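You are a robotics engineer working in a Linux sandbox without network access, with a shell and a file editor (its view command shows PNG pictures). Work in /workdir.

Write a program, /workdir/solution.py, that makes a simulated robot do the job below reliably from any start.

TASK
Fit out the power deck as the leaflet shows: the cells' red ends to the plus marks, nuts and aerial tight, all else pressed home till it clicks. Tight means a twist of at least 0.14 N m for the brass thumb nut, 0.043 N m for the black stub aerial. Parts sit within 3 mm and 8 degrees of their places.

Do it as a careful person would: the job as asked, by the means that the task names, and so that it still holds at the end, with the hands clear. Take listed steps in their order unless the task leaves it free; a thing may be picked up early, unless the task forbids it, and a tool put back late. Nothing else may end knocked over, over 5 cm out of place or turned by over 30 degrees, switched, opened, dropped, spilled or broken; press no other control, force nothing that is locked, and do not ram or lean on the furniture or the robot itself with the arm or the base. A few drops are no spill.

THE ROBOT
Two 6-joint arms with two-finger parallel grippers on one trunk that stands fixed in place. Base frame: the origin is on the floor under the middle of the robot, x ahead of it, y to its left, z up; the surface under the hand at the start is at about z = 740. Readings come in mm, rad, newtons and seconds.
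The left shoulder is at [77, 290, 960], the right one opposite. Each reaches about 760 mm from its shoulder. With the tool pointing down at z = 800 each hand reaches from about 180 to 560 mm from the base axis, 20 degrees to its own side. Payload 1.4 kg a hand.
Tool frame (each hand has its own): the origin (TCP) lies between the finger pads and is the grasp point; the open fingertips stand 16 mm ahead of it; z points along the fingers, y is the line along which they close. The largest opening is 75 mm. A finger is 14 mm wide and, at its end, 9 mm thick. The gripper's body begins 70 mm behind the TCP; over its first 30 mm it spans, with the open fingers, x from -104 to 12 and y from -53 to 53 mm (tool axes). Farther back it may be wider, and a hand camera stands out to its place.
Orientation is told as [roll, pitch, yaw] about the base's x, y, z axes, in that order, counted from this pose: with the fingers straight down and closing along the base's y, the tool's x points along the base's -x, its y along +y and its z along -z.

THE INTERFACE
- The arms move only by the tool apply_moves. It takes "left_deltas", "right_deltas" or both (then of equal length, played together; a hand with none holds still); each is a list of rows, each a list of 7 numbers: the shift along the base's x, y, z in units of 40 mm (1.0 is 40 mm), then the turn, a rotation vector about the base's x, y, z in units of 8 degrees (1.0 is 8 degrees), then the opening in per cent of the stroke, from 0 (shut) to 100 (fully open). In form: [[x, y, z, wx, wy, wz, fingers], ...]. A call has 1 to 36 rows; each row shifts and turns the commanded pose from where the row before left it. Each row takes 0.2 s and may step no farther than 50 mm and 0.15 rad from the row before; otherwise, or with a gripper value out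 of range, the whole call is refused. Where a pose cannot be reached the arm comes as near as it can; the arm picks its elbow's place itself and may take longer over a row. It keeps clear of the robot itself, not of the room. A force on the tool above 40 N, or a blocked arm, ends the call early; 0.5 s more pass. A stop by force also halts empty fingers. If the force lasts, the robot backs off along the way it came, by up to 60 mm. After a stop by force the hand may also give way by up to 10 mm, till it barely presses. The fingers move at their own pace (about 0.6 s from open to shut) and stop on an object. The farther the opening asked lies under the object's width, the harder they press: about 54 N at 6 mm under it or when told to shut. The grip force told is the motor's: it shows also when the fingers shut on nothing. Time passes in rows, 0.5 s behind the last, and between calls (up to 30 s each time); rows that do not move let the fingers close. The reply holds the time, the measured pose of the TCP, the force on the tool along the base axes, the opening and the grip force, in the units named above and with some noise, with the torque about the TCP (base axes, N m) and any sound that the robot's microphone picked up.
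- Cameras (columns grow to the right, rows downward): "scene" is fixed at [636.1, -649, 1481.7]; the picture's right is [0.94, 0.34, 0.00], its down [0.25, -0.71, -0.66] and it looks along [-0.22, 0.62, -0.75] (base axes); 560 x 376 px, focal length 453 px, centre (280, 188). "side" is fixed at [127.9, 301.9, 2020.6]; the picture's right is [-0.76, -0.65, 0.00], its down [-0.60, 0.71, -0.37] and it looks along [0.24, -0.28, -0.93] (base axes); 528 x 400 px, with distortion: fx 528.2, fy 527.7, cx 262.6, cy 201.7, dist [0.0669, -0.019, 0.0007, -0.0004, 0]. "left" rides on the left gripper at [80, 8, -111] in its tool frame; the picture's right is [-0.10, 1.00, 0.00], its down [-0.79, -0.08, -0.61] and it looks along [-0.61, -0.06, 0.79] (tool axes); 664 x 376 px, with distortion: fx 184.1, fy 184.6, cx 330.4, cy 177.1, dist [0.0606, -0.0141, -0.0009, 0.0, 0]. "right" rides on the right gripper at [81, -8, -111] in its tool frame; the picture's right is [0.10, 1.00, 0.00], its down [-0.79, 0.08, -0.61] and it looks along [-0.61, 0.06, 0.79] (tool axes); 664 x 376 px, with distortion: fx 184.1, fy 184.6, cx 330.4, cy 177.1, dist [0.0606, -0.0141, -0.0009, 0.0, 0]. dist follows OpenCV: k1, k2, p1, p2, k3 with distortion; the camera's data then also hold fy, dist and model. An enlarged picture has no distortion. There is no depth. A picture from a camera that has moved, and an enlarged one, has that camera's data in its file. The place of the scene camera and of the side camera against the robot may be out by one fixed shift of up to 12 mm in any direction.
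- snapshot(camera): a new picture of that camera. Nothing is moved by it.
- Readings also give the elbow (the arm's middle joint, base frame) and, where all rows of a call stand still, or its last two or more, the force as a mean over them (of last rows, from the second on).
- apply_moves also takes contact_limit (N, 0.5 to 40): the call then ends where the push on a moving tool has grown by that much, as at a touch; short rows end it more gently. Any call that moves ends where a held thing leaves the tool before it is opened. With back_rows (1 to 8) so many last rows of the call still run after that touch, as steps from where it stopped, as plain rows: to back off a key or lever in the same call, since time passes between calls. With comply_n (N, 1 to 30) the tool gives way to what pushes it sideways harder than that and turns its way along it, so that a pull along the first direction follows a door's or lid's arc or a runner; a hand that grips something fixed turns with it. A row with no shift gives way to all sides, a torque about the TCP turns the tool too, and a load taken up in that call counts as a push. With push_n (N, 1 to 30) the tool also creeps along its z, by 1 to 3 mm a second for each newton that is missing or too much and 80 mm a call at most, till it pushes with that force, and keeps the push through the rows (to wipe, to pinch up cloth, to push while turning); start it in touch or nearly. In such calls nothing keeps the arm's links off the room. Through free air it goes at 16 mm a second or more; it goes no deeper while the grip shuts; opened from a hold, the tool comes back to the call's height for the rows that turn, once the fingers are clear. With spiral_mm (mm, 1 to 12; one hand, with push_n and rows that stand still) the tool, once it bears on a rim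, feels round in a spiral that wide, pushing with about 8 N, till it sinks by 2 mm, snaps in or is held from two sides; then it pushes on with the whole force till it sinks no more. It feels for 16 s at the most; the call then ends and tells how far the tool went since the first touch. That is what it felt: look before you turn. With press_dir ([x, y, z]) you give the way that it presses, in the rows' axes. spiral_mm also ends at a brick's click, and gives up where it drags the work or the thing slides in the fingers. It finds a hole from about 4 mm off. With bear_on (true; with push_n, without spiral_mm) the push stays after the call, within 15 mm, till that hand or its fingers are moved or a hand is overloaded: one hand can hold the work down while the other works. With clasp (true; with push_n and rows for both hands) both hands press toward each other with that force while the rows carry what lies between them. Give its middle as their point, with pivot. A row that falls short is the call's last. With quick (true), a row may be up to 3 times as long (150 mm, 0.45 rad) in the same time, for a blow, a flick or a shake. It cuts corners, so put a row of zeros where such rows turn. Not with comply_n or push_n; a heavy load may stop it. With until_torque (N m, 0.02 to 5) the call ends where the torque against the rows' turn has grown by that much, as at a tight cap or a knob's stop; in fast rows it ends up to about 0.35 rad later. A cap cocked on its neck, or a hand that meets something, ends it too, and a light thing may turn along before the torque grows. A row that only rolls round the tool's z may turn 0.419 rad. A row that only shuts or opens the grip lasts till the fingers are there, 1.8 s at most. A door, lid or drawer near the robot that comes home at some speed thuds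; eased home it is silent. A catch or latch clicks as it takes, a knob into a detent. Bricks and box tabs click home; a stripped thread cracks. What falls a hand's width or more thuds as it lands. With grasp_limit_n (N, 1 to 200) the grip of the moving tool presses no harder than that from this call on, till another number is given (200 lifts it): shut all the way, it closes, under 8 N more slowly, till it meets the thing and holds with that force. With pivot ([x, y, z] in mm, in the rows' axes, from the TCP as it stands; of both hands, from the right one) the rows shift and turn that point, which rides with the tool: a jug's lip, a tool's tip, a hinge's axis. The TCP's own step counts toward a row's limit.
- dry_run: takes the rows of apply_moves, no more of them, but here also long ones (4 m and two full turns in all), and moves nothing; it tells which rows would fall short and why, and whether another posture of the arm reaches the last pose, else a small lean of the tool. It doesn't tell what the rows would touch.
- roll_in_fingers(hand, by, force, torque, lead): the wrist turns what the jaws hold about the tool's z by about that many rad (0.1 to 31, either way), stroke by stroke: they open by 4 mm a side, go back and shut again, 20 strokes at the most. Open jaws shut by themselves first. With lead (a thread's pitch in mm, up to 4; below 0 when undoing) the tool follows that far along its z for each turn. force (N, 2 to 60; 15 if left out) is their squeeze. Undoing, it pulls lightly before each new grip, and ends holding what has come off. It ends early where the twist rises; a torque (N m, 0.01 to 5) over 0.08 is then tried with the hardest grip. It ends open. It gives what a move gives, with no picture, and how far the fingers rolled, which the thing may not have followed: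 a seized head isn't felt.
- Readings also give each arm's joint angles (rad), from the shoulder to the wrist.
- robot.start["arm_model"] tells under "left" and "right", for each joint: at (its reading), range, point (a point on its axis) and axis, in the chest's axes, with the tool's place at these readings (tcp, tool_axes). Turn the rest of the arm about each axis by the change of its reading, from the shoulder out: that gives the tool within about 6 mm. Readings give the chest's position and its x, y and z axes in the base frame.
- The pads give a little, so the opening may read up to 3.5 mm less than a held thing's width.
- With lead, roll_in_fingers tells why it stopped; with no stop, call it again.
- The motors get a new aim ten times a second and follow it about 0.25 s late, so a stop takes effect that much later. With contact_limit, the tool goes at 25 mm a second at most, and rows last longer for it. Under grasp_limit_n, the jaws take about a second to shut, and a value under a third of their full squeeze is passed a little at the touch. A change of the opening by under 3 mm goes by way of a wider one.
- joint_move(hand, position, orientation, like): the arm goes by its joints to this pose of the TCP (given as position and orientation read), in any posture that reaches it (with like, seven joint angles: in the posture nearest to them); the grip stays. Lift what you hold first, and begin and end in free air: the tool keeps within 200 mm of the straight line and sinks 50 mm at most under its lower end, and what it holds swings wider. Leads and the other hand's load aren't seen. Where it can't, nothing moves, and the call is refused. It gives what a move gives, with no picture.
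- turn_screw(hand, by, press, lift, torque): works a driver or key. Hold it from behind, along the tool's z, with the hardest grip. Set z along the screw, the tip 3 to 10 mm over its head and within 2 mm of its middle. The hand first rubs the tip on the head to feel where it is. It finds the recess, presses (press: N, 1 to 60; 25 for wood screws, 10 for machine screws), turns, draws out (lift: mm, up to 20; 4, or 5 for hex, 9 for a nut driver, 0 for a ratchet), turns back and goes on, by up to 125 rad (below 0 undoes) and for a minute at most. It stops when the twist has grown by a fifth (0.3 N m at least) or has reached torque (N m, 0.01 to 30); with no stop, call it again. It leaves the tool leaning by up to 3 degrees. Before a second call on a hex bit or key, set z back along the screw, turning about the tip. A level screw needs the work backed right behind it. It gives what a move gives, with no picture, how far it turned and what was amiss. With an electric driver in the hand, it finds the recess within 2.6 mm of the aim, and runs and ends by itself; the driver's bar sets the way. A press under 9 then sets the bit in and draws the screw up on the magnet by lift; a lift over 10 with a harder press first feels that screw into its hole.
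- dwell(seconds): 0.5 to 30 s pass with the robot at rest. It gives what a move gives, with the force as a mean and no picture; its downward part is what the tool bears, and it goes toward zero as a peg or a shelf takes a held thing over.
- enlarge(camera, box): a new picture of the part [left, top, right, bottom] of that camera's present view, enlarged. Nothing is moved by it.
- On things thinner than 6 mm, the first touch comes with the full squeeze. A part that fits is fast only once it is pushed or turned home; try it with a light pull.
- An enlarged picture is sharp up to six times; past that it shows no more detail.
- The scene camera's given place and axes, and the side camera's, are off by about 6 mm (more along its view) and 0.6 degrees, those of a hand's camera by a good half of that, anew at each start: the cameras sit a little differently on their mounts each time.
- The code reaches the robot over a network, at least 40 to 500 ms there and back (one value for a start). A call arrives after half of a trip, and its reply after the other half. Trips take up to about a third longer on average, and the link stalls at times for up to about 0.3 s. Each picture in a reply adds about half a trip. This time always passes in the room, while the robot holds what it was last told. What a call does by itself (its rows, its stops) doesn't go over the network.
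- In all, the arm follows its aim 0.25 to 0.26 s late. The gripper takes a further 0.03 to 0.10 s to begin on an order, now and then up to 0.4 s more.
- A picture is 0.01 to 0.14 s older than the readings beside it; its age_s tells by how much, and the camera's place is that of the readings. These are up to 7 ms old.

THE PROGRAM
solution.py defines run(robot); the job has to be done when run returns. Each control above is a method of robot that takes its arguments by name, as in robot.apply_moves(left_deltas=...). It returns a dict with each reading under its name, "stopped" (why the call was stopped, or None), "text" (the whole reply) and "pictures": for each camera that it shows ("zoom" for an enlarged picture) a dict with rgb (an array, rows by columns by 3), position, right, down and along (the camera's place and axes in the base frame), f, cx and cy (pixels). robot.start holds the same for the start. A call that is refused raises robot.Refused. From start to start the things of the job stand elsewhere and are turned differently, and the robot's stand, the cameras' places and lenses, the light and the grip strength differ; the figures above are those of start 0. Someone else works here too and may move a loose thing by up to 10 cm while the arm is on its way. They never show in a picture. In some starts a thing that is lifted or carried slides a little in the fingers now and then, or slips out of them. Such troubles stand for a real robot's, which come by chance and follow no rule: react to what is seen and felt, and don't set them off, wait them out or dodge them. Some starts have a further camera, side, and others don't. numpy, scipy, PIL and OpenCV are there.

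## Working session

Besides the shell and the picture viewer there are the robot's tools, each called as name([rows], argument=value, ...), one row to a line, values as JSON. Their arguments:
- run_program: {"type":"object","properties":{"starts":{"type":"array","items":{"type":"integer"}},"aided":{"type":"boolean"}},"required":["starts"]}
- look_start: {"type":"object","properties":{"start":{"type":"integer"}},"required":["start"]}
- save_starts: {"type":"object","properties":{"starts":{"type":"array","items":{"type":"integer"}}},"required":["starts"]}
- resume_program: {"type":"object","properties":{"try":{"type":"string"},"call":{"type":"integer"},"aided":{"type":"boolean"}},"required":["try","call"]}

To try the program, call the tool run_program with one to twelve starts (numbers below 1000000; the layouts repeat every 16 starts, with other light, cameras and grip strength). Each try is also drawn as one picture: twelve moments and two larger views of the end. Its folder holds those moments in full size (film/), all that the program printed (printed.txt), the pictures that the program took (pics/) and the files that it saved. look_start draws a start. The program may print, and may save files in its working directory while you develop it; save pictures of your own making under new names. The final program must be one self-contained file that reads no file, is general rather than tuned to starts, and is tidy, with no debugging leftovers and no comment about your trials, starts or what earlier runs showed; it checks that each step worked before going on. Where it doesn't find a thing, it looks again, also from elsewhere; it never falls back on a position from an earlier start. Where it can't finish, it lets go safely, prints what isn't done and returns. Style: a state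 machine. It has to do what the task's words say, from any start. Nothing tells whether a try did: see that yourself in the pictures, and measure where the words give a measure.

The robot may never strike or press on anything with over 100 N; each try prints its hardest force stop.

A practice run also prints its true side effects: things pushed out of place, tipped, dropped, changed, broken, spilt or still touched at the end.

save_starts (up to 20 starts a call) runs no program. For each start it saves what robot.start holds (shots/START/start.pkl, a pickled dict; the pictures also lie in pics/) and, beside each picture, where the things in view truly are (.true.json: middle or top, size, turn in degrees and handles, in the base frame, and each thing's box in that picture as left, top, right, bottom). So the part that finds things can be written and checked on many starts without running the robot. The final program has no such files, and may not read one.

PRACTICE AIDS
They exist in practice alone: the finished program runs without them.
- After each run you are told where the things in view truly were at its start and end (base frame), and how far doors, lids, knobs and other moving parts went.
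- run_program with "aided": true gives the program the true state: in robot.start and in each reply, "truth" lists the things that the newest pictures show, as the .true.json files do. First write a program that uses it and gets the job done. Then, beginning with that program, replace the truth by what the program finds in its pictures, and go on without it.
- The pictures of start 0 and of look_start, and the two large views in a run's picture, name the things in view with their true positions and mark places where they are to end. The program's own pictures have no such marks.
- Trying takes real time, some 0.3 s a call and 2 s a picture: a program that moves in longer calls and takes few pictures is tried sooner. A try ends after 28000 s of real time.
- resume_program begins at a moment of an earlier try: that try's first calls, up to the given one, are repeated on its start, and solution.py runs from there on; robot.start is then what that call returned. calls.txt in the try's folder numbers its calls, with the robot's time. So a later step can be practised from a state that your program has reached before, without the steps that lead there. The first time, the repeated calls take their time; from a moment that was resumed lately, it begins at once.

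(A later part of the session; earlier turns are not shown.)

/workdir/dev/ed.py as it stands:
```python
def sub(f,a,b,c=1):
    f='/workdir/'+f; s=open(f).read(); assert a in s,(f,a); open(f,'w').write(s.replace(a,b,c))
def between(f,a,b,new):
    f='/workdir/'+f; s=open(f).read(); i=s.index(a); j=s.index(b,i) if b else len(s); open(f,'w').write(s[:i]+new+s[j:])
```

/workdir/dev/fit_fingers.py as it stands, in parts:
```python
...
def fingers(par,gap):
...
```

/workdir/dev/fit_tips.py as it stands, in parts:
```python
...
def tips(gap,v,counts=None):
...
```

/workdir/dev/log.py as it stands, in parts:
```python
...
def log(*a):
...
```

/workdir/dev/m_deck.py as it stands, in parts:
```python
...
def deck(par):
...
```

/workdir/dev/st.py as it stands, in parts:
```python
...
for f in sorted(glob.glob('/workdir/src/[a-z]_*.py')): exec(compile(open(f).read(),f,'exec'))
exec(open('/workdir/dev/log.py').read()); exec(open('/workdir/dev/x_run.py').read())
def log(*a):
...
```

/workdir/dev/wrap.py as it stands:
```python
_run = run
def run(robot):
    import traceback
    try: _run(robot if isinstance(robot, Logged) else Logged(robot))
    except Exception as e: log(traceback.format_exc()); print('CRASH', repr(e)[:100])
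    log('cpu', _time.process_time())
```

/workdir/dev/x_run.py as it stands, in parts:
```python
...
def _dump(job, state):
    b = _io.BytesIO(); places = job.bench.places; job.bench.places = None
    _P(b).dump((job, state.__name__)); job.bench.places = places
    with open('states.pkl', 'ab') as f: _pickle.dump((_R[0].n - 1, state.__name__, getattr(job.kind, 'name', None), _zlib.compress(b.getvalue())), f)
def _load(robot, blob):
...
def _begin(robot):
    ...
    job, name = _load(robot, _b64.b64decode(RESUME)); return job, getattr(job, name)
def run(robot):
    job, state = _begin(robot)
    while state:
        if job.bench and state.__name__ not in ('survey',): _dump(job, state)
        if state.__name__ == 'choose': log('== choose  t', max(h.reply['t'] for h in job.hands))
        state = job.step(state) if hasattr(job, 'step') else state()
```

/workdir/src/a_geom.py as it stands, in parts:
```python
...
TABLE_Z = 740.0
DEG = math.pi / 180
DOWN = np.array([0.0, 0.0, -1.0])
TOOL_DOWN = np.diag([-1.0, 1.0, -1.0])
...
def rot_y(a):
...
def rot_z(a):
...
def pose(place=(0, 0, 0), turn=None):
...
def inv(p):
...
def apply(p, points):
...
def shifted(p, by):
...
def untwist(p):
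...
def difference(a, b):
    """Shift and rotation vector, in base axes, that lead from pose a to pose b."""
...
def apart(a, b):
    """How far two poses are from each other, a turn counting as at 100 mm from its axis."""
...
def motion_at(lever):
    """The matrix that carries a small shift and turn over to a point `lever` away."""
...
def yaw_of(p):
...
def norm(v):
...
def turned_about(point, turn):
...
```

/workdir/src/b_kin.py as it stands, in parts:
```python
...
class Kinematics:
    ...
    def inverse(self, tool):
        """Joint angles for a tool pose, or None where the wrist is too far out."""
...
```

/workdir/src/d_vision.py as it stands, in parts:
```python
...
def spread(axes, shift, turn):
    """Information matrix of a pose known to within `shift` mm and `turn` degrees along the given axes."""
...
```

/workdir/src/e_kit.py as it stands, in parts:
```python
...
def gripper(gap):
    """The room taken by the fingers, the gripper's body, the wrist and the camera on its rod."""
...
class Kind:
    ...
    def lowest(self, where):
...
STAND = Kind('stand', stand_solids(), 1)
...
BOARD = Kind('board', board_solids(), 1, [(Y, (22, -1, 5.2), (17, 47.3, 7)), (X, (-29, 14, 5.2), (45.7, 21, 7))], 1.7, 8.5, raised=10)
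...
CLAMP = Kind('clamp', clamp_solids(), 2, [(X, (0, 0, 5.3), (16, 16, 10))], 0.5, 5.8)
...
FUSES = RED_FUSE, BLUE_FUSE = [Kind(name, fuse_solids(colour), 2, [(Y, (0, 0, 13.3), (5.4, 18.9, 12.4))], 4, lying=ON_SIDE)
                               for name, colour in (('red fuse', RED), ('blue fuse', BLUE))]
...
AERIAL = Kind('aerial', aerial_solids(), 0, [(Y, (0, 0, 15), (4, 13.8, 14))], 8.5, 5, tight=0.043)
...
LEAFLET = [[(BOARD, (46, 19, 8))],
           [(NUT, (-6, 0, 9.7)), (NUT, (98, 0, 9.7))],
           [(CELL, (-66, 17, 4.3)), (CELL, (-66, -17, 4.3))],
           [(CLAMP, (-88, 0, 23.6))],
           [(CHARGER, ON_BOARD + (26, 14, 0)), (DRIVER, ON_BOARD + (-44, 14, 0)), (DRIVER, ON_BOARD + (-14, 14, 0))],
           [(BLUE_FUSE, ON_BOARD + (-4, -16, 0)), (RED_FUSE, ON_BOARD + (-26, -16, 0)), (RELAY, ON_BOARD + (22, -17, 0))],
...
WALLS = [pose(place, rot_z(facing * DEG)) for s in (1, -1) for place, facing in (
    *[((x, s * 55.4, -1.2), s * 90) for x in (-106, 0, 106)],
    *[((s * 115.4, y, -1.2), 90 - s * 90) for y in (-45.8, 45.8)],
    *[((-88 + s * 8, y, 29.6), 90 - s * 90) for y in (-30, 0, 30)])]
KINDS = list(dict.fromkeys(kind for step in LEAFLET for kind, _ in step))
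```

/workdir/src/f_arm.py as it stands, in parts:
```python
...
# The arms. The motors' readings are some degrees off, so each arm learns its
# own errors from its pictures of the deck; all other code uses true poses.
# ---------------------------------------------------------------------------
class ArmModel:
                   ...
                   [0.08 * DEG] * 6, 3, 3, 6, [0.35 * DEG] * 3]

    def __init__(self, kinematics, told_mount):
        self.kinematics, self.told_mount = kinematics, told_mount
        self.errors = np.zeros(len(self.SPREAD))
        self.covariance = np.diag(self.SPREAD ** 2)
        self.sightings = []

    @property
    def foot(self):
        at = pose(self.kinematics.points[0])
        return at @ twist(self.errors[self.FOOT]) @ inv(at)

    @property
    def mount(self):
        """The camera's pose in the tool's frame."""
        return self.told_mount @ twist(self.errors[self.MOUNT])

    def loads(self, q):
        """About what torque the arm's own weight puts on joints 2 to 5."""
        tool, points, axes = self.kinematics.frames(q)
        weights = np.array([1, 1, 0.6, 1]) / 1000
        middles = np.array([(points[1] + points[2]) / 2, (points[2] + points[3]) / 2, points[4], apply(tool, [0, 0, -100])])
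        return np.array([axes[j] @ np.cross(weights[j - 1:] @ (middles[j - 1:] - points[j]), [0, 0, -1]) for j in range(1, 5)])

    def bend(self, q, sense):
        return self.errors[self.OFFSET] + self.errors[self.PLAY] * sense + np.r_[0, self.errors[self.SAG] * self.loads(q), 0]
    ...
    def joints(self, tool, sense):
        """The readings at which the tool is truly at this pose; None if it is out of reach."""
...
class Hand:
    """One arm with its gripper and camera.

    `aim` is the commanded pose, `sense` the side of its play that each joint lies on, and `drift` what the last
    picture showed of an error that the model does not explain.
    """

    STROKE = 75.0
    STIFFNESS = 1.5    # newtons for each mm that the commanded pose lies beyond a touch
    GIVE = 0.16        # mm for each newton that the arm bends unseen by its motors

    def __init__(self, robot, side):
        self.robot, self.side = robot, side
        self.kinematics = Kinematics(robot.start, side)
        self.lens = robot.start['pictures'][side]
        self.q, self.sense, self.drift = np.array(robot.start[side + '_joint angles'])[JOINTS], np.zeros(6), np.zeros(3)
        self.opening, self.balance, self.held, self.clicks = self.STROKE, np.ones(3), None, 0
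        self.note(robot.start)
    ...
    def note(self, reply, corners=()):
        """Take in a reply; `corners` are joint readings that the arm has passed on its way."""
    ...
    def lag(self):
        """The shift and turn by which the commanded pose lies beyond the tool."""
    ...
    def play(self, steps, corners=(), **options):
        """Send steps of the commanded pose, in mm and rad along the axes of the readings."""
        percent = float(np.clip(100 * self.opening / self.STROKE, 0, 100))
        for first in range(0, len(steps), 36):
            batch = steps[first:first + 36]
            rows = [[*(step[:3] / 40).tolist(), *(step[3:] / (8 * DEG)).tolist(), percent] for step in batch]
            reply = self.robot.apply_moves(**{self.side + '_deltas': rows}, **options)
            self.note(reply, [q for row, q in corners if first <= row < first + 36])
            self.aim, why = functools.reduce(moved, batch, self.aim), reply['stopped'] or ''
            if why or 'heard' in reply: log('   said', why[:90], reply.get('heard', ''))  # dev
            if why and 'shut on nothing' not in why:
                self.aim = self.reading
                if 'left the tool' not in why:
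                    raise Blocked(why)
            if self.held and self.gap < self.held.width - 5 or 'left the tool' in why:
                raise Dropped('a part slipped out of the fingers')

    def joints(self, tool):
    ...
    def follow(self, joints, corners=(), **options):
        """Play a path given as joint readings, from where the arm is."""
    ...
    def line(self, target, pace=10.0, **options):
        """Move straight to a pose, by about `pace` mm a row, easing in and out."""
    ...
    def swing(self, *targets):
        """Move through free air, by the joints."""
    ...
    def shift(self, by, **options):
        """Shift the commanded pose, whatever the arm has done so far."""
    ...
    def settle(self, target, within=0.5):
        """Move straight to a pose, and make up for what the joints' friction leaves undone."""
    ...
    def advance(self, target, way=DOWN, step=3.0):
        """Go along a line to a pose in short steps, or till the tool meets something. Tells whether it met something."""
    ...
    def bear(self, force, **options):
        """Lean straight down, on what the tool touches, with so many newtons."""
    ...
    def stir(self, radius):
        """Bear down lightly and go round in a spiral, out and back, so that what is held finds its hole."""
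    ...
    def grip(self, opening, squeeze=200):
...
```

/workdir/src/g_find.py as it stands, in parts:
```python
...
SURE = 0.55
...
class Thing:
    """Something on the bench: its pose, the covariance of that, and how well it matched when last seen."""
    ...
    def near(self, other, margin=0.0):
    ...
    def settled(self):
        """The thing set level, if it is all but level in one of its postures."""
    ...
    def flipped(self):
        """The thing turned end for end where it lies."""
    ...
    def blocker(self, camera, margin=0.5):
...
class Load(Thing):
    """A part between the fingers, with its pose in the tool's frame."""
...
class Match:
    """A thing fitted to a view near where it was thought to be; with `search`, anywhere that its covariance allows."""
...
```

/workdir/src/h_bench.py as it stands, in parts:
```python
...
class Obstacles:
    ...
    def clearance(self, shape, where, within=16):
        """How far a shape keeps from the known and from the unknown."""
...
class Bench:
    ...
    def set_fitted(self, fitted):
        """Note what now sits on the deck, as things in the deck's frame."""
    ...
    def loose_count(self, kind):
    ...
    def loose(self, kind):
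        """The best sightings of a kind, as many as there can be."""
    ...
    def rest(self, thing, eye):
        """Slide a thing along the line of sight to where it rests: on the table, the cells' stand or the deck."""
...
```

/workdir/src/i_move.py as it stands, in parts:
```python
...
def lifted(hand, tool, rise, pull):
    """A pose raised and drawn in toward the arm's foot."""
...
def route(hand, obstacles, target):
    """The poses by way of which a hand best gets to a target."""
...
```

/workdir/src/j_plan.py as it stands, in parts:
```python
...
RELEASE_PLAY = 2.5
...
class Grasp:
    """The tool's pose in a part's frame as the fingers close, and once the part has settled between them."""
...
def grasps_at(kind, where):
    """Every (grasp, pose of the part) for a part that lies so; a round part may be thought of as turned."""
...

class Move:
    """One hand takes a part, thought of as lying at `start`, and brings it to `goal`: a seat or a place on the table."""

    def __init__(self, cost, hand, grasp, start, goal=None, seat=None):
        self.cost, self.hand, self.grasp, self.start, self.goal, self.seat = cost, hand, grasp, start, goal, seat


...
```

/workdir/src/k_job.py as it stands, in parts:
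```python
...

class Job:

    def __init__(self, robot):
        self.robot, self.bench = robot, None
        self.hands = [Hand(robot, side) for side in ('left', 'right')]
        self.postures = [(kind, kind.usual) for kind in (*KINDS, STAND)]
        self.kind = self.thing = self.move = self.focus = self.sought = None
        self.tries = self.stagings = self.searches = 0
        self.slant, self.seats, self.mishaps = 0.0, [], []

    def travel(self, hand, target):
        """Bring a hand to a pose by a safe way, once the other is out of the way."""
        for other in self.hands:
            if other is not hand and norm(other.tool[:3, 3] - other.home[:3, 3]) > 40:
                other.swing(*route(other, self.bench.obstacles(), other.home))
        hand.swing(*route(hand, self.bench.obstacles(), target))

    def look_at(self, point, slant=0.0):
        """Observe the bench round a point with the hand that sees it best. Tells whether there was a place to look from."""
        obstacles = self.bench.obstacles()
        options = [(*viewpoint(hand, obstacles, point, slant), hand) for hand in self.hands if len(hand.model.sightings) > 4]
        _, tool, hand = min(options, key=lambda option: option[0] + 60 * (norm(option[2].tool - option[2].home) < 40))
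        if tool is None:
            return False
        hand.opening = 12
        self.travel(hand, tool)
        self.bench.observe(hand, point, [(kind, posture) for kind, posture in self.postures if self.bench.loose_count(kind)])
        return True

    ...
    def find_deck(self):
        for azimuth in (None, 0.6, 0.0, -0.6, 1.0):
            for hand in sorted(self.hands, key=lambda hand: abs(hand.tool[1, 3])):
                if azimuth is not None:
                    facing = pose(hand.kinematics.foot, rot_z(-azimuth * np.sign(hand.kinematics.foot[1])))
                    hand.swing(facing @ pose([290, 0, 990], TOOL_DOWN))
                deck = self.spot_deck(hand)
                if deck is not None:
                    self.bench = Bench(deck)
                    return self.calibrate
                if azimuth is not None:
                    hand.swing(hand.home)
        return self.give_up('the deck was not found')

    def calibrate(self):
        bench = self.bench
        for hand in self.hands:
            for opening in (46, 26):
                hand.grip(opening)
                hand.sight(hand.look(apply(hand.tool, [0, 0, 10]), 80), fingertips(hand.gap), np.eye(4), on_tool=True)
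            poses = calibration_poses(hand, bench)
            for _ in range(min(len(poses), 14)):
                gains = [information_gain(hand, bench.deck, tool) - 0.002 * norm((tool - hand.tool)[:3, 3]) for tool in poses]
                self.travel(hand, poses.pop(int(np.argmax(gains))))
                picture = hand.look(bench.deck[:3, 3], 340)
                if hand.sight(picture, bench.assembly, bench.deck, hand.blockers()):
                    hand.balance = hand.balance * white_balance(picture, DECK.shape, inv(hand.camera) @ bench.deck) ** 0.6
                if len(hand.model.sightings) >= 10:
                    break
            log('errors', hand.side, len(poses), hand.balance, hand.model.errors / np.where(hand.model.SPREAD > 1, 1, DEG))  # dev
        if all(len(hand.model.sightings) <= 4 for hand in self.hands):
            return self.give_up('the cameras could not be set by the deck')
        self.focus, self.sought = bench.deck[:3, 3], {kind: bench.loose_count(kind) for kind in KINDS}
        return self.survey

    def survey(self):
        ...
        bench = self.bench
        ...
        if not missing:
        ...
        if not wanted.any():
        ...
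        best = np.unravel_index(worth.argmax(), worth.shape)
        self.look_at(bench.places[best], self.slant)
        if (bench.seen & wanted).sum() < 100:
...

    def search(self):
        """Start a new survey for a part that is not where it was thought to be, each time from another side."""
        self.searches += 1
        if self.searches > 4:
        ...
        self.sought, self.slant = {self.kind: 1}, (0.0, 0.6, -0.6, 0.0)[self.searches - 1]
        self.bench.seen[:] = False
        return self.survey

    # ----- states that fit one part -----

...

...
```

```bash
cd /workdir; python3 - <<'E'
exec(open('dev/ed.py').read())
between('src/j_plan.py','class Move:',None,'''UPRIGHT_FUSE = 12 * DEG


def hinge(tool):
    """The point of a fuse about which it turns between the pads, for this pose of the tool in its frame."""
    face = np.array([(x, 0, z) for x in np.linspace(-2.5, 2.5, 6) for z in np.linspace(7.5, 19, 12)])
    x, _, z = apply(inv(tool), face).T
    return np.average(face, axis=0, weights=((np.abs(x) < 7) & (z < 16)) + 1e-3) + [0, 0, 1]


def slant_of(tool):
    """By how much the fingers lean across a fuse: positive where they point to its +x."""
    return math.atan2(tool[0, 2], -tool[2, 2])


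def pivoted(tool, by):
    """The tool's pose in a fuse's frame once that has turned so far toward the fingers' line."""
    return turned_about(hinge(tool), rot_y(by * np.sign(slant_of(tool)))) @ tool


class Stroke:
    """A push of a fuse's blades against a wall. It leans by `lean` as they touch, and swings about their tips."""

    def __init__(self, wall, lean, tool):
        self.wall, self.lean = wall, lean
        self.angle = min(abs(slant_of(tool)), lean + 10 * DEG)
        facing = wall @ pose(turn=rot_z(0 if slant_of(tool) > 0 else math.pi))
        self.tools = [facing @ pose(turn=rot_y((lean - by) * np.sign(slant_of(tool)))) @ pivoted(tool, by)
                      for by in np.linspace(0, self.angle, 7)]
        self.after = pivoted(tool, self.angle)


class Move:
    """One hand takes a part, thought of as lying at `start`, and brings it to `goal`: a seat or a place on the table."""

    def __init__(self, cost, hand=None, grasp=None, start=None, goal=None, seat=None):
        self.cost, self.hand, self.grasp, self.start, self.goal, self.seat = cost, hand, grasp, start, goal, seat


class Planner:
    """Weighs the ways to bring a thing to one of some seats.

    `mishaps` are (hand, tool pose) that did not work out. The open fingers keep `least_room` mm from what is known.
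    """

    STAGING = 3.0

    def __init__(self, bench, hands, thing, seats, mishaps, least_room=0.3):
        self.bench, self.hands, self.thing, self.kind, self.seats = bench, hands, thing, thing.kind, seats
        self.mishaps, self.least_room = mishaps, least_room
        self.obstacles, self.known_costs = bench.obstacles(without=thing), {}

    def cost(self, hand, tool, opening):
        """How awkward it is to have the tool at this pose."""
        key = hand, opening, np.round(tool * 50).astype(int).tobytes()
        if key not in self.known_costs:
            self.known_costs[key] = math.inf
            shape = gripper(opening)
            heights = apply(tool, shape.corners)[:, 2] - TABLE_Z
            body = heights[shape.corners[:, 2] < -20].min()
            margin = min(hand.model.margin(tool), 0.3) if body > 3 and heights.min() > -3 else -1
            if margin > 0.04 and hand.model.margin(shifted(tool, [0, 0, 35])) > 0.02:
                known, unknown = self.obstacles.clearance(shape, tool, 12)
                if known > self.least_room:
                    cost = 2 * max(0, 1 - margin / 0.25) ** 2 + 3 * max(0, 1 - known / 4) ** 2
                    cost += 3 * (1 - unknown / 12) ** 2 + 2 * max(0, 1 - body / 15) ** 2
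                    cost += sum(2.5 * math.exp(-apart(tool, other) / 40) for whose, other in self.mishaps if whose is hand)
                    self.known_costs[key] = cost
        return self.known_costs[key]

    def stroke(self, hand, tool):
        """The cost of standing up a fuse that is held so, and the best stroke to begin with."""
        best, clamped = (math.inf, None), any(part.kind is CLAMP for part in self.bench.fitted)
        for lean in np.radians([25, 15, 35, 45]):
            model = Stroke(np.eye(4), lean, tool)
            extra = (lean / (45 * DEG)) ** 2 + 1.5 * (abs(slant_of(model.after)) / (25 * DEG)) ** 2
            for wall in (self.bench.deck @ wall for wall in WALLS if clamped or wall[2, 3] < 0):
                cost = extra + self.cost(hand, wall @ model.tools[0], 18) if extra < best[0] else math.inf
                if cost < best[0]:
                    cost += self.cost(hand, shifted(wall @ model.tools[-1], -2 * wall[:3, 0]), 18)
                    best = min(best, (cost, Stroke(wall, lean, tool)), key=lambda option: option[0])
        return best

    def seating(self, hand, grasp):
        """The cost, the part's pose and the seat of the best way to seat a part held so."""
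        held, tilt, flat = grasp.held, grasp.tilt, self.kind in FUSES and grasp.tilt > UPRIGHT_FUSE
        if tilt > (95 if flat else 60 if self.kind.fold else 7) * DEG:
            return math.inf, None, None
        if flat:
            held, tilt = pivoted(held, abs(slant_of(held))), 0.0
        opening, extra = round(grasp.width + 2 * RELEASE_PLAY), (tilt / (25 * DEG)) ** 2
        goals = [(self.bench.deck @ pose(seat) @ symmetry, seat) for seat in self.seats for symmetry in self.kind.symmetries]
        cost, goal, seat = min(((self.cost(hand, goal @ held, opening) + extra + self.strain(hand, goal @ held), goal, seat)
                                for goal, seat in goals), key=lambda option: option[0])
        if flat: cost += BIAS(grasp)  # dev
        return cost + (self.stroke(hand, grasp.held)[0] if flat and cost < math.inf else 0), goal, seat

    def strain(self, hand, tool):
        """A part that is screwed on wants the wrist near the middle of its range, and room to turn it."""
        q = hand.model.joints(tool, np.zeros(6)) if self.kind.tight else None
        if q is None:
            return 0.0
        return 0.3 * q[5] ** 2 + 0.5 * sum(hand.model.margin(tool @ pose(turn=rot_z(roll))) < 0.1 for roll in (-1.5, -0.8, 0.8, 1.5))

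    def picks(self):
        """Every way to take up the part, cheapest first."""
        moves = [Move(grasp.cost + self.cost(hand, start @ grasp.tool, grasp.opening), hand, grasp, start)
                 for grasp, start in grasps_at(self.kind, self.thing.pose) for hand in self.hands]
        return sorted((move for move in moves if move.cost < math.inf), key=lambda move: move.cost)

    def direct(self, picks):
        best = Move(math.inf)
        for pick in picks:
            if pick.cost >= best.cost:
                break
            cost, goal, seat = self.seating(pick.hand, pick.grasp)
            if pick.cost + cost < best.cost:
                best = Move(pick.cost + cost, pick.hand, pick.grasp, pick.start, goal, seat)
        return best

    @functools.cached_property
    def free_spots(self):
        """Poses on the table, spread round the deck, where there is room to put the part down; and how cramped each is."""
        bench = self.bench
        taken = bench.ceiling > 0
        cells = np.round(apply(inv(bench.deck), self.obstacles.clouds[0])[:, :2] / bench.STEP).astype(int) + bench.MIDDLE
        taken[tuple(np.clip(cells, 0, np.array(taken.shape) - 1).T)] = True
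        room = ndimage.distance_transform_edt(~ndimage.binary_closing(ndimage.binary_opening(taken, np.ones((2, 2))))) * bench.STEP
        room -= norm(np.ptp(apply(self.thing.pose, self.kind.shape.corners), axis=0)[:2]) / 2
        worth = np.minimum(room, 40) - 0.08 * np.linalg.norm(bench.places - bench.deck[:3, 3], axis=2)
        worth[(room < 6) | (bench.places[..., 0] < 230)] = -np.inf
        spots = []
        while len(spots) < 14 and worth.max() > -np.inf:
            best = np.unravel_index(worth.argmax(), worth.shape)
            spots.append((bench.places[best], max(0, 1 - room[best] / 25)))
            worth[np.linalg.norm(bench.places - bench.places[best], axis=2) < 55] = -np.inf
        return [(pose(spot, rot_z(k * math.pi / 6)), cramped) for spot, cramped in spots for k in range(12)]

    def putting(self, pick, goal):
        """The cost of putting the part down so."""
        tool = goal @ pick.grasp.held
        if tool[2, 2] > -0.45 or apply(tool, gripper(20).corners)[:, 2].min() < TABLE_Z + 0.3:
            return math.inf
        return self.cost(pick.hand, tool, round(pick.grasp.width + 2 * RELEASE_PLAY) + 2)

    def staged(self, picks, posture, onward, limit=math.inf):
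        """The first move of the best plan that puts the part down in a posture and grips it anew at an `onward` cost."""
        best, firsts = Move(limit), {}
        for pick in picks:
            if (posture.rest @ pick.grasp.held)[2, 2] < -0.45:
                firsts.setdefault((pick.hand, np.round(pick.grasp.held[:3, :3], 2).tobytes()), pick)
        seconds = [(grasp.cost + onward(hand, grasp), hand, grasp, start)
                   for grasp, start in grasps_at(self.kind, posture.rest) if firsts and grasp.cost < 3.5 for hand in self.hands]
        seconds = sorted((second for second in seconds if second[0] < math.inf), key=lambda second: second[0])[:60]
        for place, cramped in self.free_spots if seconds else ():
            base, then = self.STAGING + cramped, math.inf
            for cost, hand, grasp, start in seconds:
                if cost >= then or base + picks[0].cost + cost >= best.cost:
                    break
                then = min(then, cost + self.cost(hand, place @ start @ grasp.tool, grasp.opening))
            for pick in firsts.values():
                if base + then + pick.cost >= best.cost:
                    break
                cost = base + then + pick.cost + self.putting(pick, place @ posture.rest)
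                if cost < best.cost:
                    best = Move(cost, pick.hand, pick.grasp, pick.start, place @ posture.rest)
        return best

    def first_move(self, picks, reluctance=0.0):
        """The first move of the best plan, or None; `reluctance` counts against putting the part down."""
        moves = [self.direct(picks)]
        if picks and moves[0].cost > picks[0].cost + self.STAGING + reluctance:
            moves.append(self.staged(picks, self.kind.at_rest, lambda *way: self.seating(*way)[0], moves[0].cost - reluctance))
        if not any(move.hand for move in moves):
            # A part that lies on its back is first laid on its side.
            moves = [self.staged(picks, posture, lambda _, grasp: (grasp.tilt / (40 * DEG)) ** 8)
                     for posture in self.kind.postures if self.thing.pose[2, 2] + 0.3 < posture.rest[2, 2] < 0.9]
        return min((move for move in moves if move.hand), key=lambda move: move.cost, default=None)

    def riddance(self, picks):
        """A move that only puts the part down somewhere free, as near to one of its postures as can be; or None."""
        best = Move(math.inf)
        for pick in picks[:10]:
            hanging = self.kind.posture(TOOL_DOWN @ pick.grasp.held[:3, :3].T)
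            for rank, posture in enumerate([*self.kind.postures, hanging]):
                for place, cramped in self.free_spots:
                    cost = pick.cost + cramped + 3 * min(rank, 1) + 3 * (posture is hanging)
                    cost += self.putting(pick, place @ posture.rest) if cost < best.cost else 0
                    if cost < best.cost:
                        best = Move(cost, pick.hand, pick.grasp, pick.start, place @ posture.rest)
        return best if best.hand else None
''')
between('src/k_job.py','    # ----- states that fit one part -----',None,'''    # ----- states that fetch a part -----

    def missing(self):
        """The leaflet's steps, without what is done."""
        done = [(part.kind, tuple(part.pose[:3, 3])) for part in self.bench.fitted] if self.bench else []
        steps = [[(kind, seat) for kind, seat in step if (kind, tuple(seat)) not in done] for step in LEAFLET]
        return [step for step in steps if step]

    def planner(self, thing, least_room=0.3):
        hands = [hand for hand in self.hands if hand.calibrated]
        return Planner(self.bench, hands, thing, self.part.seats, self.part.mishaps, least_room)

    def choose(self):
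        """Take the leaflet's next part, and have a fresh look at where it lies."""
        steps = self.missing()
        if not steps:
            return self.finish
        kind = steps[0][0][0]
        if self.part is None:
            self.part = Progress(kind, [seat for other, seat in steps[0] if other is kind])
        things = self.bench.loose(kind)
        if not things:
            return self.search
        self.focus = things[0].middle
        self.look_at(self.focus, self.part.slant)
        things = [t for t in self.bench.loose(kind) if t.quality > (SURE if self.part.searches < 2 else 0.4)]
        if not things:
            return self.search
        self.thing = min(things, key=lambda thing: norm(thing.middle - self.focus))
        self.thing.pose = self.thing.settled().pose
        return self.plan

    def plan(self):
        part = self.part
        part.tries += 1
        if part.tries > 14:
            return self.give_up(f'the {part.kind.name} would not go in')
        for least_room in (0.3, -1.5):
            planner = self.planner(self.thing, least_room)
            self.move = planner.first_move(planner.picks(), 2.0 * part.stagings)
            if self.move:
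                m = self.move; log('plan', part.kind.name, m.hand.side, 'tilt', m.grasp.tilt / DEG, 'cost', m.cost, 'seat', m.seat, 'spare', m.grasp.spare, 'width', m.grasp.width, untwist(inv(m.grasp.tool))[:3], least_room)  # dev
                return self.approach
        log('no plan', part.kind.name, untwist(self.thing.pose))  # dev
        part.tries += 2
        part.slant = 0.6 if part.slant <= 0 else -0.6
        return self.choose

    def approach(self):
        """Bring the open fingers near the part and measure it from there."""
        bench, move, hand, thing = self.bench, self.move, self.move.hand, self.thing
        hand.opening = move.grasp.opening
        self.travel(hand, move.start @ move.grasp.tool @ pose([0, 0, -34]))
        view, _ = bench.view(hand, thing.middle, 70 + 2 * thing.kind.radius)
        others = [other.blocker(view.camera) for other in bench.things if other is not thing and other.near(thing, 20)]
        expected = Thing(thing.kind, move.start)
        match = Match(view, expected, others, search=True)
        log('close', match.agreement, match.fit.score, difference(move.start, match.thing.pose) / [1, 1, 1, DEG, DEG, DEG], 'lowest', thing.kind.lowest(match.thing.pose) - TABLE_Z)  # dev
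        other_way = Match(view, expected.flipped(), others, search=True) if match.agreement < 0.7 else match
        if other_way.agreement > max(0.5, match.agreement + 0.1):
            thing.pose = other_way.thing.settled().pose
            return self.plan
        if match.agreement < 0.35:
            self.part.mishaps.append((hand, move.start @ move.grasp.tool))
            return self.choose
        thing.pose = move.start = match.thing.settled().pose
        return self.pick

    def pick(self):
        move, hand, grasp = self.move, self.move.hand, self.move.grasp
        target = move.start @ grasp.tool
        by_touch = grasp.spare < 3 and apply(target, gripper(20).corners)[:, 2].min() < TABLE_Z + 6
        hand.settle(target @ pose([0, 0, -14]), within=0.8)
        met = hand.advance(shifted(target, [0, 0, 2 * by_touch]), target[:3, 2], 4)
        if by_touch and not met:
            met = hand.advance(shifted(target, [0, 0, -grasp.spare - 3]))
        if met:
            hand.bear(-1)
        miss = apply(inv(target), hand.tool[:3, 3])
        if miss[2] > -4:
            hand.grip(0)
        log('pick', 'miss', miss, 'touch', by_touch, met, 'gap', hand.gap, hand.force)  # dev
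        if not grasp.width - 4.5 < hand.gap < grasp.width + 2:
            self.part.mishaps.append((hand, target))
            hand.grip(grasp.opening)
            hand.line(target @ pose([0, 0, -34]))
            return self.choose
        hand.held = Load(self.part.kind, shifted(inv(grasp.held), -miss * [1, 0, not met]), grasp.width)
        self.bench.things.remove(self.thing)
        hand.shift([0, 0, 25])
        return self.carry

    def carry(self):
        move, hand = self.move, self.move.hand
        if move.seat is not None and self.part.kind in FUSES and hand.held.tilt > UPRIGHT_FUSE:
            return self.pivot
        rise = 14 + (self.part.kind.entry if move.seat is not None else 4)
        self.travel(hand, shifted(move.goal, [0, 0, rise]) @ inv(hand.held.pose))
        return self.align if move.seat is not None else self.put_down

    def measure_held(self, hand, doubt, toward=(0, 0, 0)):
        """Measure the held part between the fingers, and the hand against the deck. Tells whether the part showed."""
        kind = hand.held.kind
        view, _ = self.bench.view(hand, apply(hand.tool, hand.held.middle) + toward, 75 + 1.2 * kind.radius, deck_hides=False)
        tool = hand.tool
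        lever = motion_at((tool @ hand.held.pose)[:3, 3] - apply(tool, [0, 0, 10]))
        for doubt in (doubt, 6):
            covariance = np.linalg.inv(spread(tool, [doubt, 0.4, doubt], [1, (3 if kind.fold else 1.2) * doubt, 1]))
            match = Match(view, Thing(kind, tool @ hand.held.pose, lever @ covariance @ lever.T), search=True)
            log('held', match.agreement, match.fit.score, difference(hand.held.pose, inv(tool) @ match.thing.pose) / [1, 1, 1, DEG, DEG, DEG], hand.gap)  # dev
            if match.agreement > 0.4:
                hand.held.pose = inv(tool) @ match.thing.pose
                return True
        return False

    def held_as_pick(self):
        """The part in the hand as a planner's thing, and the present grip as its only pick."""
        hand, load = self.move.hand, self.move.hand.held
        grasp = Grasp(inv(load.pose), inv(load.pose), load.width, load.width, load.tilt, 0.0, 0.0)
        return self.planner(Thing(load.kind, hand.tool @ load.pose), -1.8), [Move(0.0, hand, grasp)]

    def replan(self):
        """Decide anew what to do with the part in the hand, as it now lies between the fingers."""
        planner, picks = self.held_as_pick()
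        self.part.tries += 0.5
        move = planner.first_move(picks, 3 + 2.0 * self.part.stagings) if self.part.tries < 14 else None
        move = move or planner.riddance(picks)
        if move is None:
            return self.give_up(f'there is no place for the {self.part.kind.name}')
        log('replan', 'tilt', move.grasp.tilt / DEG, 'cost', move.cost, move.seat)  # dev
        self.move = move
        return self.carry

    def pivot(self):
        """Stand a fuse up between the fingers: hold it lightly and push its blades against a wall."""
        hand, load = self.move.hand, self.move.hand.held
        _, stroke = self.held_as_pick()[0].stroke(hand, inv(load.pose))
        if stroke is None:
            return self.replan
        out = stroke.wall[:3, 0]
        self.travel(hand, shifted(stroke.tools[0], 5 * out + [0, 0, 10]))
        self.measure_held(hand, 2)
        stroke = Stroke(stroke.wall, stroke.lean, inv(load.pose))
        log('pivot', 'wall', apply(inv(self.bench.deck), stroke.wall[:3, 3]), 'lean', stroke.lean / DEG, 'slant', slant_of(inv(load.pose)) / DEG, 'by', stroke.angle / DEG, 'hinge', hinge(inv(load.pose)), apply(load.pose, hinge(inv(load.pose))))  # dev
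        hand.settle(shifted(stroke.tools[0], 2 * out), within=0.8)
        hand.grip(0, squeeze=PIVOT_GRIP)
        hand.follow([hand.joints(shifted(tool, -1.0 * out)) for tool in stroke.tools for _ in range(2)])
        for _ in range(3):
            short = difference(stroke.tools[-1], hand.tool)[:3] @ out
            log('   stroke', difference(stroke.tools[-1], hand.tool)[:3] @ stroke.wall[:3, :3], 'F', hand.force @ stroke.wall[:3, :3], hand.gap)  # dev
            if short < 0.3:
                break
            hand.shift(-out * min(short + 0.5, 2))
        hand.line(shifted(hand.tool, 5 * out + [0, 0, 2]))
        hand.grip(0)
        load.pose = inv(stroke.after)
        self.measure_held(hand, 4)
        log('   now slant', slant_of(inv(load.pose)) / DEG, 'tip', load.pose[:3, 3])  # dev
        return self.replan

    def put_down(self):
        move, hand = self.move, self.move.hand
        self.measure_held(hand, 2)
        goal = shifted(move.goal, [0, 0, -5]) @ inv(hand.held.pose)
        hand.line(shifted(goal, [0, 0, 11]))
        hand.advance(goal)
        thing = Thing(hand.held.kind, hand.tool @ hand.held.pose)
        log('down', thing.kind.lowest(thing.pose) - TABLE_Z)  # dev
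        self.let_go(hand, thing, 2)
        self.bench.things.append(thing)
        self.widen_search(thing.kind)
        self.part.stagings += 1
        return self.choose

    def let_go(self, hand, thing, extra=0.0):
        """Take the load off, open the fingers and lift them clear of a thing."""
        hand.line(hand.tool)
        hand.held = None
        hand.grip(self.move.grasp.width + 2 * RELEASE_PLAY + extra)
        top = apply(thing.pose, thing.kind.shape.corners)[:, 2].max()
        hand.shift([0, 0, max(15, top + 10 - apply(hand.tool, [0, 0, 16])[2])], pace=8)

    # ----- states that fit a part -----

    def offset(self):
        """How far the held part is from its goal, allowing for how the arm bends as it presses."""
        hand = self.move.hand
        return difference(self.move.goal, shifted(hand.tool @ hand.held.pose, [0, 0, hand.GIVE * hand.force[2]]))

    def align(self):
        """Bring the part squarely over its seat, by what the camera shows of both."""
        move, hand, kind = self.move, self.move.hand, self.part.kind
        above = shifted(move.goal, [0, 0, kind.entry + 5])
        for doubt in (2, 1, 1):
            self.measure_held(hand, doubt, 8 * DOWN)
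            slid = untwist(hand.held.pose @ move.grasp.held)
            if norm(slid[:3]) > 4 or norm(slid[3:]) > 6 * DEG:
                return self.replan
            miss = difference(hand.tool @ hand.held.pose, above)
            log('align', miss / [1, 1, 1, DEG, DEG, DEG])  # dev
            if norm(miss[:2]) < 1.2 and abs(miss[2]) < 3 and norm(miss[3:]) < min(2 * DEG, 0.6 / kind.radius):
                break
            hand.settle(above @ inv(hand.held.pose), within=1.0)
        return self.insert

    def in_guides(self):
        hand, kind = self.move.hand, self.part.kind
        if kind.tight:
            self.measure_held(hand, 1, 5 * DOWN)
        offset = self.offset()
        log('  at', offset[:3] @ self.bench.deck[:3, :3], offset[3:] @ self.bench.deck[:3, :3] / DEG, 'F', hand.force, 'lag', hand.lag[:3])  # dev
        return norm(offset[:2]) < 0.9 and offset[2] < kind.entry + 0.5 if kind.tight else offset[2] < kind.entry - 2.7

    def insert(self):
        """Lower the part into its guides; where it lands on their rim, feel round for them."""
        hand, part = self.move.hand, self.part
        clicks, target = hand.clicks, shifted(self.move.goal, 2 * DOWN) @ inv(hand.held.pose)
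        for radius in (0, 2.5, 4):
            if radius:
                hand.stir(radius)
                target = shifted(hand.tool, DOWN * (self.offset()[2] + 2))
            hand.advance(target, step=2.5)
            if not part.kind.tight and self.offset()[2] > part.kind.entry - 2.7:
                hand.press(8)
            if self.in_guides():
                part.home = hand.clicks > clicks
                hand.shift(-0.7 * hand.lag[:3] * [1, 1, 0])
                return self.start_thread if part.kind.tight else self.press
        hand.line(shifted(hand.tool, [0, 0, 10]))
        part.tries += 1
        part.mishaps.append((hand, hand.tool))
        return self.replan

    def press(self):
        """Push the part home, still holding it."""
        hand, part = self.move.hand, self.part
        part.home = part.kind is BOARD or part.home or hand.press(20)
        if hand.force[2] < 6:
            hand.bear(7)
        log('  pressed', part.home, self.offset()[2], hand.force)  # dev
        return self.release

    def release(self):
        self.part.placed = True
        self.let_go(self.move.hand, Thing(self.part.kind, self.move.goal), 2 * bool(self.part.kind.tight))
        return self.inspect

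    def inspect(self):
        """Look at the part on its seat, and go on by what shows."""
        move, hand, part, kind = self.move, self.move.hand, self.part, self.part.kind
        view, _ = self.bench.view(hand, apply(move.goal, kind.middle), 75 + 1.2 * kind.radius, deck_hides=False)
        covariance = np.linalg.inv(spread(np.eye(4), [0.5, 0.5, 2], 2))
        match = max((Match(view, Thing(kind, shifted(move.goal, [0, 0, rise]), covariance),
                           [(self.bench.assembly, inv(view.camera) @ self.bench.deck, -0.3)], search=True)
                     for rise in (0, 4)), key=lambda match: match.agreement)
        offset = difference(move.goal, match.thing.pose)
        log('  result', kind.name, match.agreement, offset[:3] @ self.bench.deck[:3, :3], offset[3:] / DEG, part.home)  # dev
        part.rise = offset[2]
        if match.agreement < (0.2 if part.home else 0.3) or norm(offset[:2]) > 2:
            return self.lost
        if part.rise < 2 and (part.home or (part.pushes > 1 and part.rise < 0.8)):
            return self.seated
        part.pushes += 1
        if part.pushes > 4:
            return self.give_up(f'the {kind.name} would not go home')
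        return self.screw if kind.tight else self.push_home

    def push_home(self):
        """Press on top of the part with the shut fingers."""
        move, hand, kind = self.move, self.move.hand, self.part.kind
        planner = self.planner(Thing(kind, move.goal), -1.0)
        top = apply(move.goal, kind.middle * [1, 1, 0]) + [0, 0, kind.top + self.part.rise + 16]
        tools = [pose(top, rot_z(yaw_of(move.goal) + yaw) @ rot_y(tilt) @ TOOL_DOWN)
                 for yaw in np.arange(8) * math.pi / 4 for tilt in (0, -0.2, 0.2)]
        tool = min(tools, key=lambda tool: planner.cost(hand, shifted(tool, 6 * DOWN), 0) + 30 * (1 + tool[2, 2]) + apart(tool, hand.tool) / 300)
        tool = tool @ pose([0, 0, -16]) @ inv(pose(turn=tool[:3, :3]) @ pose([0, 0, 0])) @ pose(turn=tool[:3, :3])
        tool[:3, 3] = top + 16 * DOWN - 16 * tool[:3, 2]
        self.travel(hand, shifted(tool, [0, 0, 12]))
        hand.grip(0)
        hand.settle(shifted(tool, [0, 0, 4]), within=1.0)
        hand.advance(shifted(tool, 8 * DOWN))
        self.part.home = hand.press(32)
        log('  pushed', self.part.home, hand.force)  # dev
        hand.line(shifted(hand.tool, [0, 0, 12]))
        hand.grip(move.grasp.width + 14)
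        return self.inspect

    def turning(self, grip_at):
        """Level poses of the tool round the seat's axis, counterclockwise, as far as the hand has room to go."""
        move, hand = self.move, self.move.hand
        obstacles, shape = self.bench.obstacles(), gripper(round(move.grasp.width + 7))
        sides = []
        for sign in (-1, 1):
            tools = (turned_about(move.goal[:3, 3], rot_z(sign * 0.14 * k)) @ grip_at for k in range(sign > 0, 24))
            sides.append(list(itertools.takewhile(
                lambda tool: hand.model.margin(tool) > 0.1 and obstacles.clearance(shape, tool)[0] > 0.3, tools)))
        return sides[0][::-1] + sides[1]

    def start_thread(self):
        """Turn the part back while bearing on it, so that the threads meet squarely, then give it a first stroke."""
        hand = self.move.hand
        axis = (hand.tool @ hand.held.pose)[:3, 3]
        start = shifted(hand.tool, [*(self.move.goal[:2, 3] - axis[:2]), -1.5])
        tools = self.turning(start)
        here = min(range(len(tools)), key=lambda k: apart(tools[k], start), default=0)
        log('  span', len(tools), here)  # dev
        hand.grip(0, squeeze=12)
        hand.follow([hand.joints(tool) for tool in tools[here:] + tools[::-1]])
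        log('  first', self.offset()[:3], hand.force, hand.torque)  # dev
        return self.release

    def screw(self):
        """Run the part down its thread, stroke by stroke, in a grip so light that it slips once the part is down."""
        move, hand, kind = self.move, self.move.hand, self.part.kind
        opening = move.grasp.width + 7
        grip_at = pose(move.goal[:3, 3] + [0, 0, kind.floor + 19], rot_z(yaw_of(hand.tool) + math.pi) @ TOOL_DOWN)
        tools = max((self.turning(turned_about(move.goal[:3, 3], rot_z(yaw)) @ grip_at) for yaw in (0, 0.5, -0.5)), key=len)
        if len(tools) < 4:
            return self.give_up(f'there is no room to turn the {kind.name}')
        hand.opening = opening
        self.travel(hand, shifted(tools[-1], [0, 0, max(12, kind.top - kind.floor + 8)]))
        self.bench.view(hand, move.goal[:3, 3], 110)
        hand.settle(tools[-1], within=1.0)
        lags = []
        for stroke in range(math.ceil(60 / (0.14 * len(tools)))):
            if stroke:
                hand.grip(opening)
                hand.follow([hand.joints(tool) for tool in tools[1:]])
            hand.grip(0, squeeze=CLUTCH[kind.name])
            if abs(hand.gap - move.grasp.width) > 3:
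                break
            hand.follow([hand.joints(shifted(tool, DOWN)) for tool in tools[-2::-1]])
            lags.append(hand.wrist_lag)
            log('  stroke', stroke, len(tools), 'lag %.4f' % lags[-1], 'T', hand.torque, 'F', hand.force, hand.lag[:3], hand.gap)  # dev
            if len(lags) > 1 and lags[-1] > np.median(lags[:-1]) + 0.008 and hand.torque[2] > 0.07:
                self.part.home = self.tighten(tools, np.median(lags[:-1]))
                if self.part.home:
                    break
        return self.release

    def tighten(self, tools, idle):
        """Grip the part hard and turn it on in small steps. Tells whether it took its twist."""
        move, hand, kind = self.move, self.move.hand, self.part.kind
        hand.grip(move.grasp.width + 7)
        hand.follow([hand.joints(tool) for tool in tools[1:]])
        hand.grip(0)
        for tool in tools[-2::-1]:
            hand.follow([hand.joints(tool)])
            twist = hand.WRIST_STIFFNESS * (hand.wrist_lag - idle)
            log('  tighten', 'lag %.4f' % hand.wrist_lag, twist, 'T', hand.torque, 'F', hand.force)  # dev
            if min(twist, hand.torque[2] - 0.04) > 1.3 * kind.tight + 0.04:
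                return True
        return False

    def seated(self):
        self.bench.set_fitted(self.bench.fitted + [Thing(self.part.kind, inv(self.bench.deck) @ self.move.goal)])
        self.bench.fitted[-1].pose[:3, 3] = self.move.seat
        self.part = None
        return self.choose

    # ----- states for when something has gone wrong, and the end -----

    def widen_search(self, kind):
        """From now on look for parts of this kind however they may lie."""
        self.postures += [(kind, posture) for posture in kind.postures if (kind, posture) not in self.postures]

    def lost(self):
        """Search for a part that has left the hand or its seat, outward from the hand."""
        part = self.part
        part.placed = part.home = False
        part.pushes, part.tries = 0, part.tries + 1
        self.widen_search(part.kind)
        self.focus, self.sought = np.r_[self.move.hand.tool[:2, 3], TABLE_Z], {part.kind: self.bench.loose_count(part.kind)}
        self.bench.seen[:] = False
        return self.survey

    def recover(self, trouble):
        """Get clear after a stop or a slip, and take the work up again from how things now are."""
        self.troubles += 1
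        log('TROUBLE', repr(trouble))  # dev
        if self.troubles > 25:
            return self.give_up(str(trouble))
        if self.part is None or self.move is None:
            return self.find_deck if self.bench is None else self.calibrate if self.sought is None else self.survey
        hand = self.move.hand
        had_load = hand.held is not None
        if had_load and hand.gap < hand.held.width - 5:
            hand.held = None
        elif not had_load and hand.opening < hand.gap - 1:
            hand.grip(hand.gap + 7)
        self.part.mishaps.append((hand, hand.tool))
        raised = lifted(hand, hand.tool, 25, 0)
        if hand.model.margin(raised) > 0:
            hand.line(raised)
        if hand.held:
            hand.grip(0)
            self.measure_held(hand, 4)
            return self.replan
        return self.lost if had_load else self.inspect if self.part.placed else self.choose

    def finish(self):
        for hand in self.hands:
            hand.swing(*route(hand, self.bench.obstacles(), hand.home))

    def give_up(self, why):
        print('not done:', why)
''')
between('src/k_job.py','class Job:','    def travel','''PIVOT_GRIP = 8
CLUTCH = {'thumb nut': 12, 'aerial': 10}


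class Progress:
    """How far the work on one part has come, and what has been tried."""

    def __init__(self, kind, seats):
        self.kind, self.seats, self.mishaps = kind, seats, []
        self.tries = self.stagings = self.searches = self.pushes = 0
        self.slant = self.rise = 0.0
        self.placed = self.home = False


class Job:

    def __init__(self, robot):
        self.hands = [Hand(robot, side) for side in ('left', 'right')]
        self.postures = [(kind, kind.usual) for kind in (*KINDS, STAND)]
        self.bench = self.part = self.thing = self.move = self.focus = self.sought = None
        self.troubles = 0

''')
sub('src/k_job.py',"for hand in self.hands if len(hand.model.sightings) > 4]\n        _, tool","for hand in self.hands if hand.calibrated]\n        _, tool")
sub('src/k_job.py',"if all(len(hand.model.sightings) <= 4 for hand in self.hands):","if not any(hand.calibrated for hand in self.hands):")
sub('src/k_job.py',"self.look_at(bench.places[best], self.slant)","self.look_at(bench.places[best], self.part.slant if self.part else 0.0)")
between('src/k_job.py','        self.searches += 1','        self.bench.seen[:] = False','''        part = self.part
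        part.searches += 1
        if part.searches > 5:
            return self.give_up(f'the {part.kind.name} was not found')
        if part.searches > 1:
            self.widen_search(part.kind)
        self.sought, part.slant = {part.kind: 1}, (0.0, 0.6, -0.6)[(part.searches - 1) % 3]
''')
sub('src/k_job.py','''        tool = tool @ pose([0, 0, -16]) @ inv(pose(turn=tool[:3, :3]) @ pose([0, 0, 0])) @ pose(turn=tool[:3, :3])
        tool[:3, 3] = top + 16 * DOWN - 16 * tool[:3, 2]
''','')
sub('src/k_job.py',"[0, 0, kind.top + self.part.rise + 16]","[0, 0, kind.top + self.part.rise]")
sub('src/k_job.py',"rot_y(tilt) @ TOOL_DOWN)\n                 for yaw","rot_y(tilt) @ TOOL_DOWN) @ pose([0, 0, -16])\n                 for yaw")
sub('src/f_arm.py','''    @property
    def home(self):''','''    @property
    def wrist_lag(self):
        """How far the last joint stays behind a clockwise turn."""
        return self.kinematics.axes[5, 2] * (self.q[5] - self.kinematics.inverse(self.aim)[5])

    @property
    def calibrated(self):
        return len(self.model.sightings) > 4

    @property
    def home(self):''')
sub('src/f_arm.py',"    GIVE = 0.16 ","    WRIST_STIFFNESS = 5.5\n    GIVE = 0.16 ")
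sub('src/f_arm.py',"""            self.note(reply, [q for""","""            self.note(reply, [q for""")
sub('dev/x_run.py',"getattr(job.kind, 'name', None)","job.part and job.part.kind.name")
between('dev/x_run.py',"def run(robot):",None,'''def BIAS(grasp): return 0.0
def run(robot):
    job, state = _begin(robot)
    if hasattr(job, 'setup'): job.setup(robot)
    while state:
        name = getattr(state, '__name__', 'recover')
        if job.bench and name not in ('survey', 'recover'): _dump(job, state)
        if name == 'choose': log('== choose  t', max(h.reply['t'] for h in job.hands), 'cpu', round(_time.process_time()))
        try: state = state()
        except (Blocked, Dropped, robot.Refused) as trouble: state = functools.partial(job.recover, trouble)
        except Exception as e:
            import traceback; log(traceback.format_exc()); print('CRASH', repr(e)[:80]); state = job.give_up('crash')
''')
E
cat > dev/t3.py <<'E'
# experiment: variants by start, skip a part on failure, over-tighten
import re as _re
def setup(self, robot):
    global VAR, PIVOT_GRIP, BIAS
    m=_re.search(r'start(\d+)',_os.getcwd()); VAR=int(m.group(1)) if m else int(robot.start['pictures']['left']['f']*977)
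    PIVOT_GRIP=(8,5,12)[VAR%3]; want=(50,62,75,56)[VAR%4]
    BIAS=lambda g: ((g.tilt/DEG-want)/8)**2 if g.tilt>40*DEG and g.spare else 0
    log('variant',VAR,_os.getcwd(),PIVOT_GRIP,want)
Job.setup=setup
def give_up(self,why):
    log('GIVE UP',why); print('skip:',why); self.skips=getattr(self,'skips',0)+1
    if self.part is None or self.skips>5: return None
    for h in self.hands:
        if h.held: h.held=None; h.grip(h.gap+8); h.shift([0,0,30])
    K=self.part.kind
    for step in LEAFLET:
        for i,(k,s) in enumerate(step):
            if k is K and any(s is t for t in self.part.seats): del step[i]; break
    self.part=None; self.troubles=0
    return self.choose
Job.give_up=give_up
_tighten=Job.tighten
def tighten(self,tools,idle):
    ok=_tighten(self,tools,idle); hand=self.move.hand; K=self.part.kind
    if ok and VAR%2==0 and (K is AERIAL or len(self.part.seats)==1):
        for again in range(2):
            hand.grip(self.move.grasp.width+7); hand.follow([hand.joints(t) for t in tools[1:]]); hand.grip(0)
            for tool in tools[-2::-2]:
                hand.follow([hand.joints(tool)]); log('  over','lag %.4f'%hand.wrist_lag,'T',hand.torque,'F',hand.force,hand.reply.get('heard',''))
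                if 'heard' in hand.reply: return ok
    return ok
Job.tighten=tighten
_plan=Job.plan
def plan(self):
    if self.part.tries>6: return self.give_up('many tries')
    return _plan(self)
Job.plan=plan
_replan=Job.replan
def replan(self):
    if self.part.tries>7: return self.give_up('many tries')
    return _replan(self)
Job.replan=replan
_search=Job.search
def search(self):
    if self.part.searches>1: return self.give_up('not found')
    return _search(self)
E
sed -i 's/^def search(self):/def search_(self):/' dev/t3.py; echo "search_.__name__='search'; Job.search=search_" >> dev/t3.py
dev/mk.sh dev/x_run.py dev/t3.py dev/wrap.py
```

```text
2470 solution.py
```

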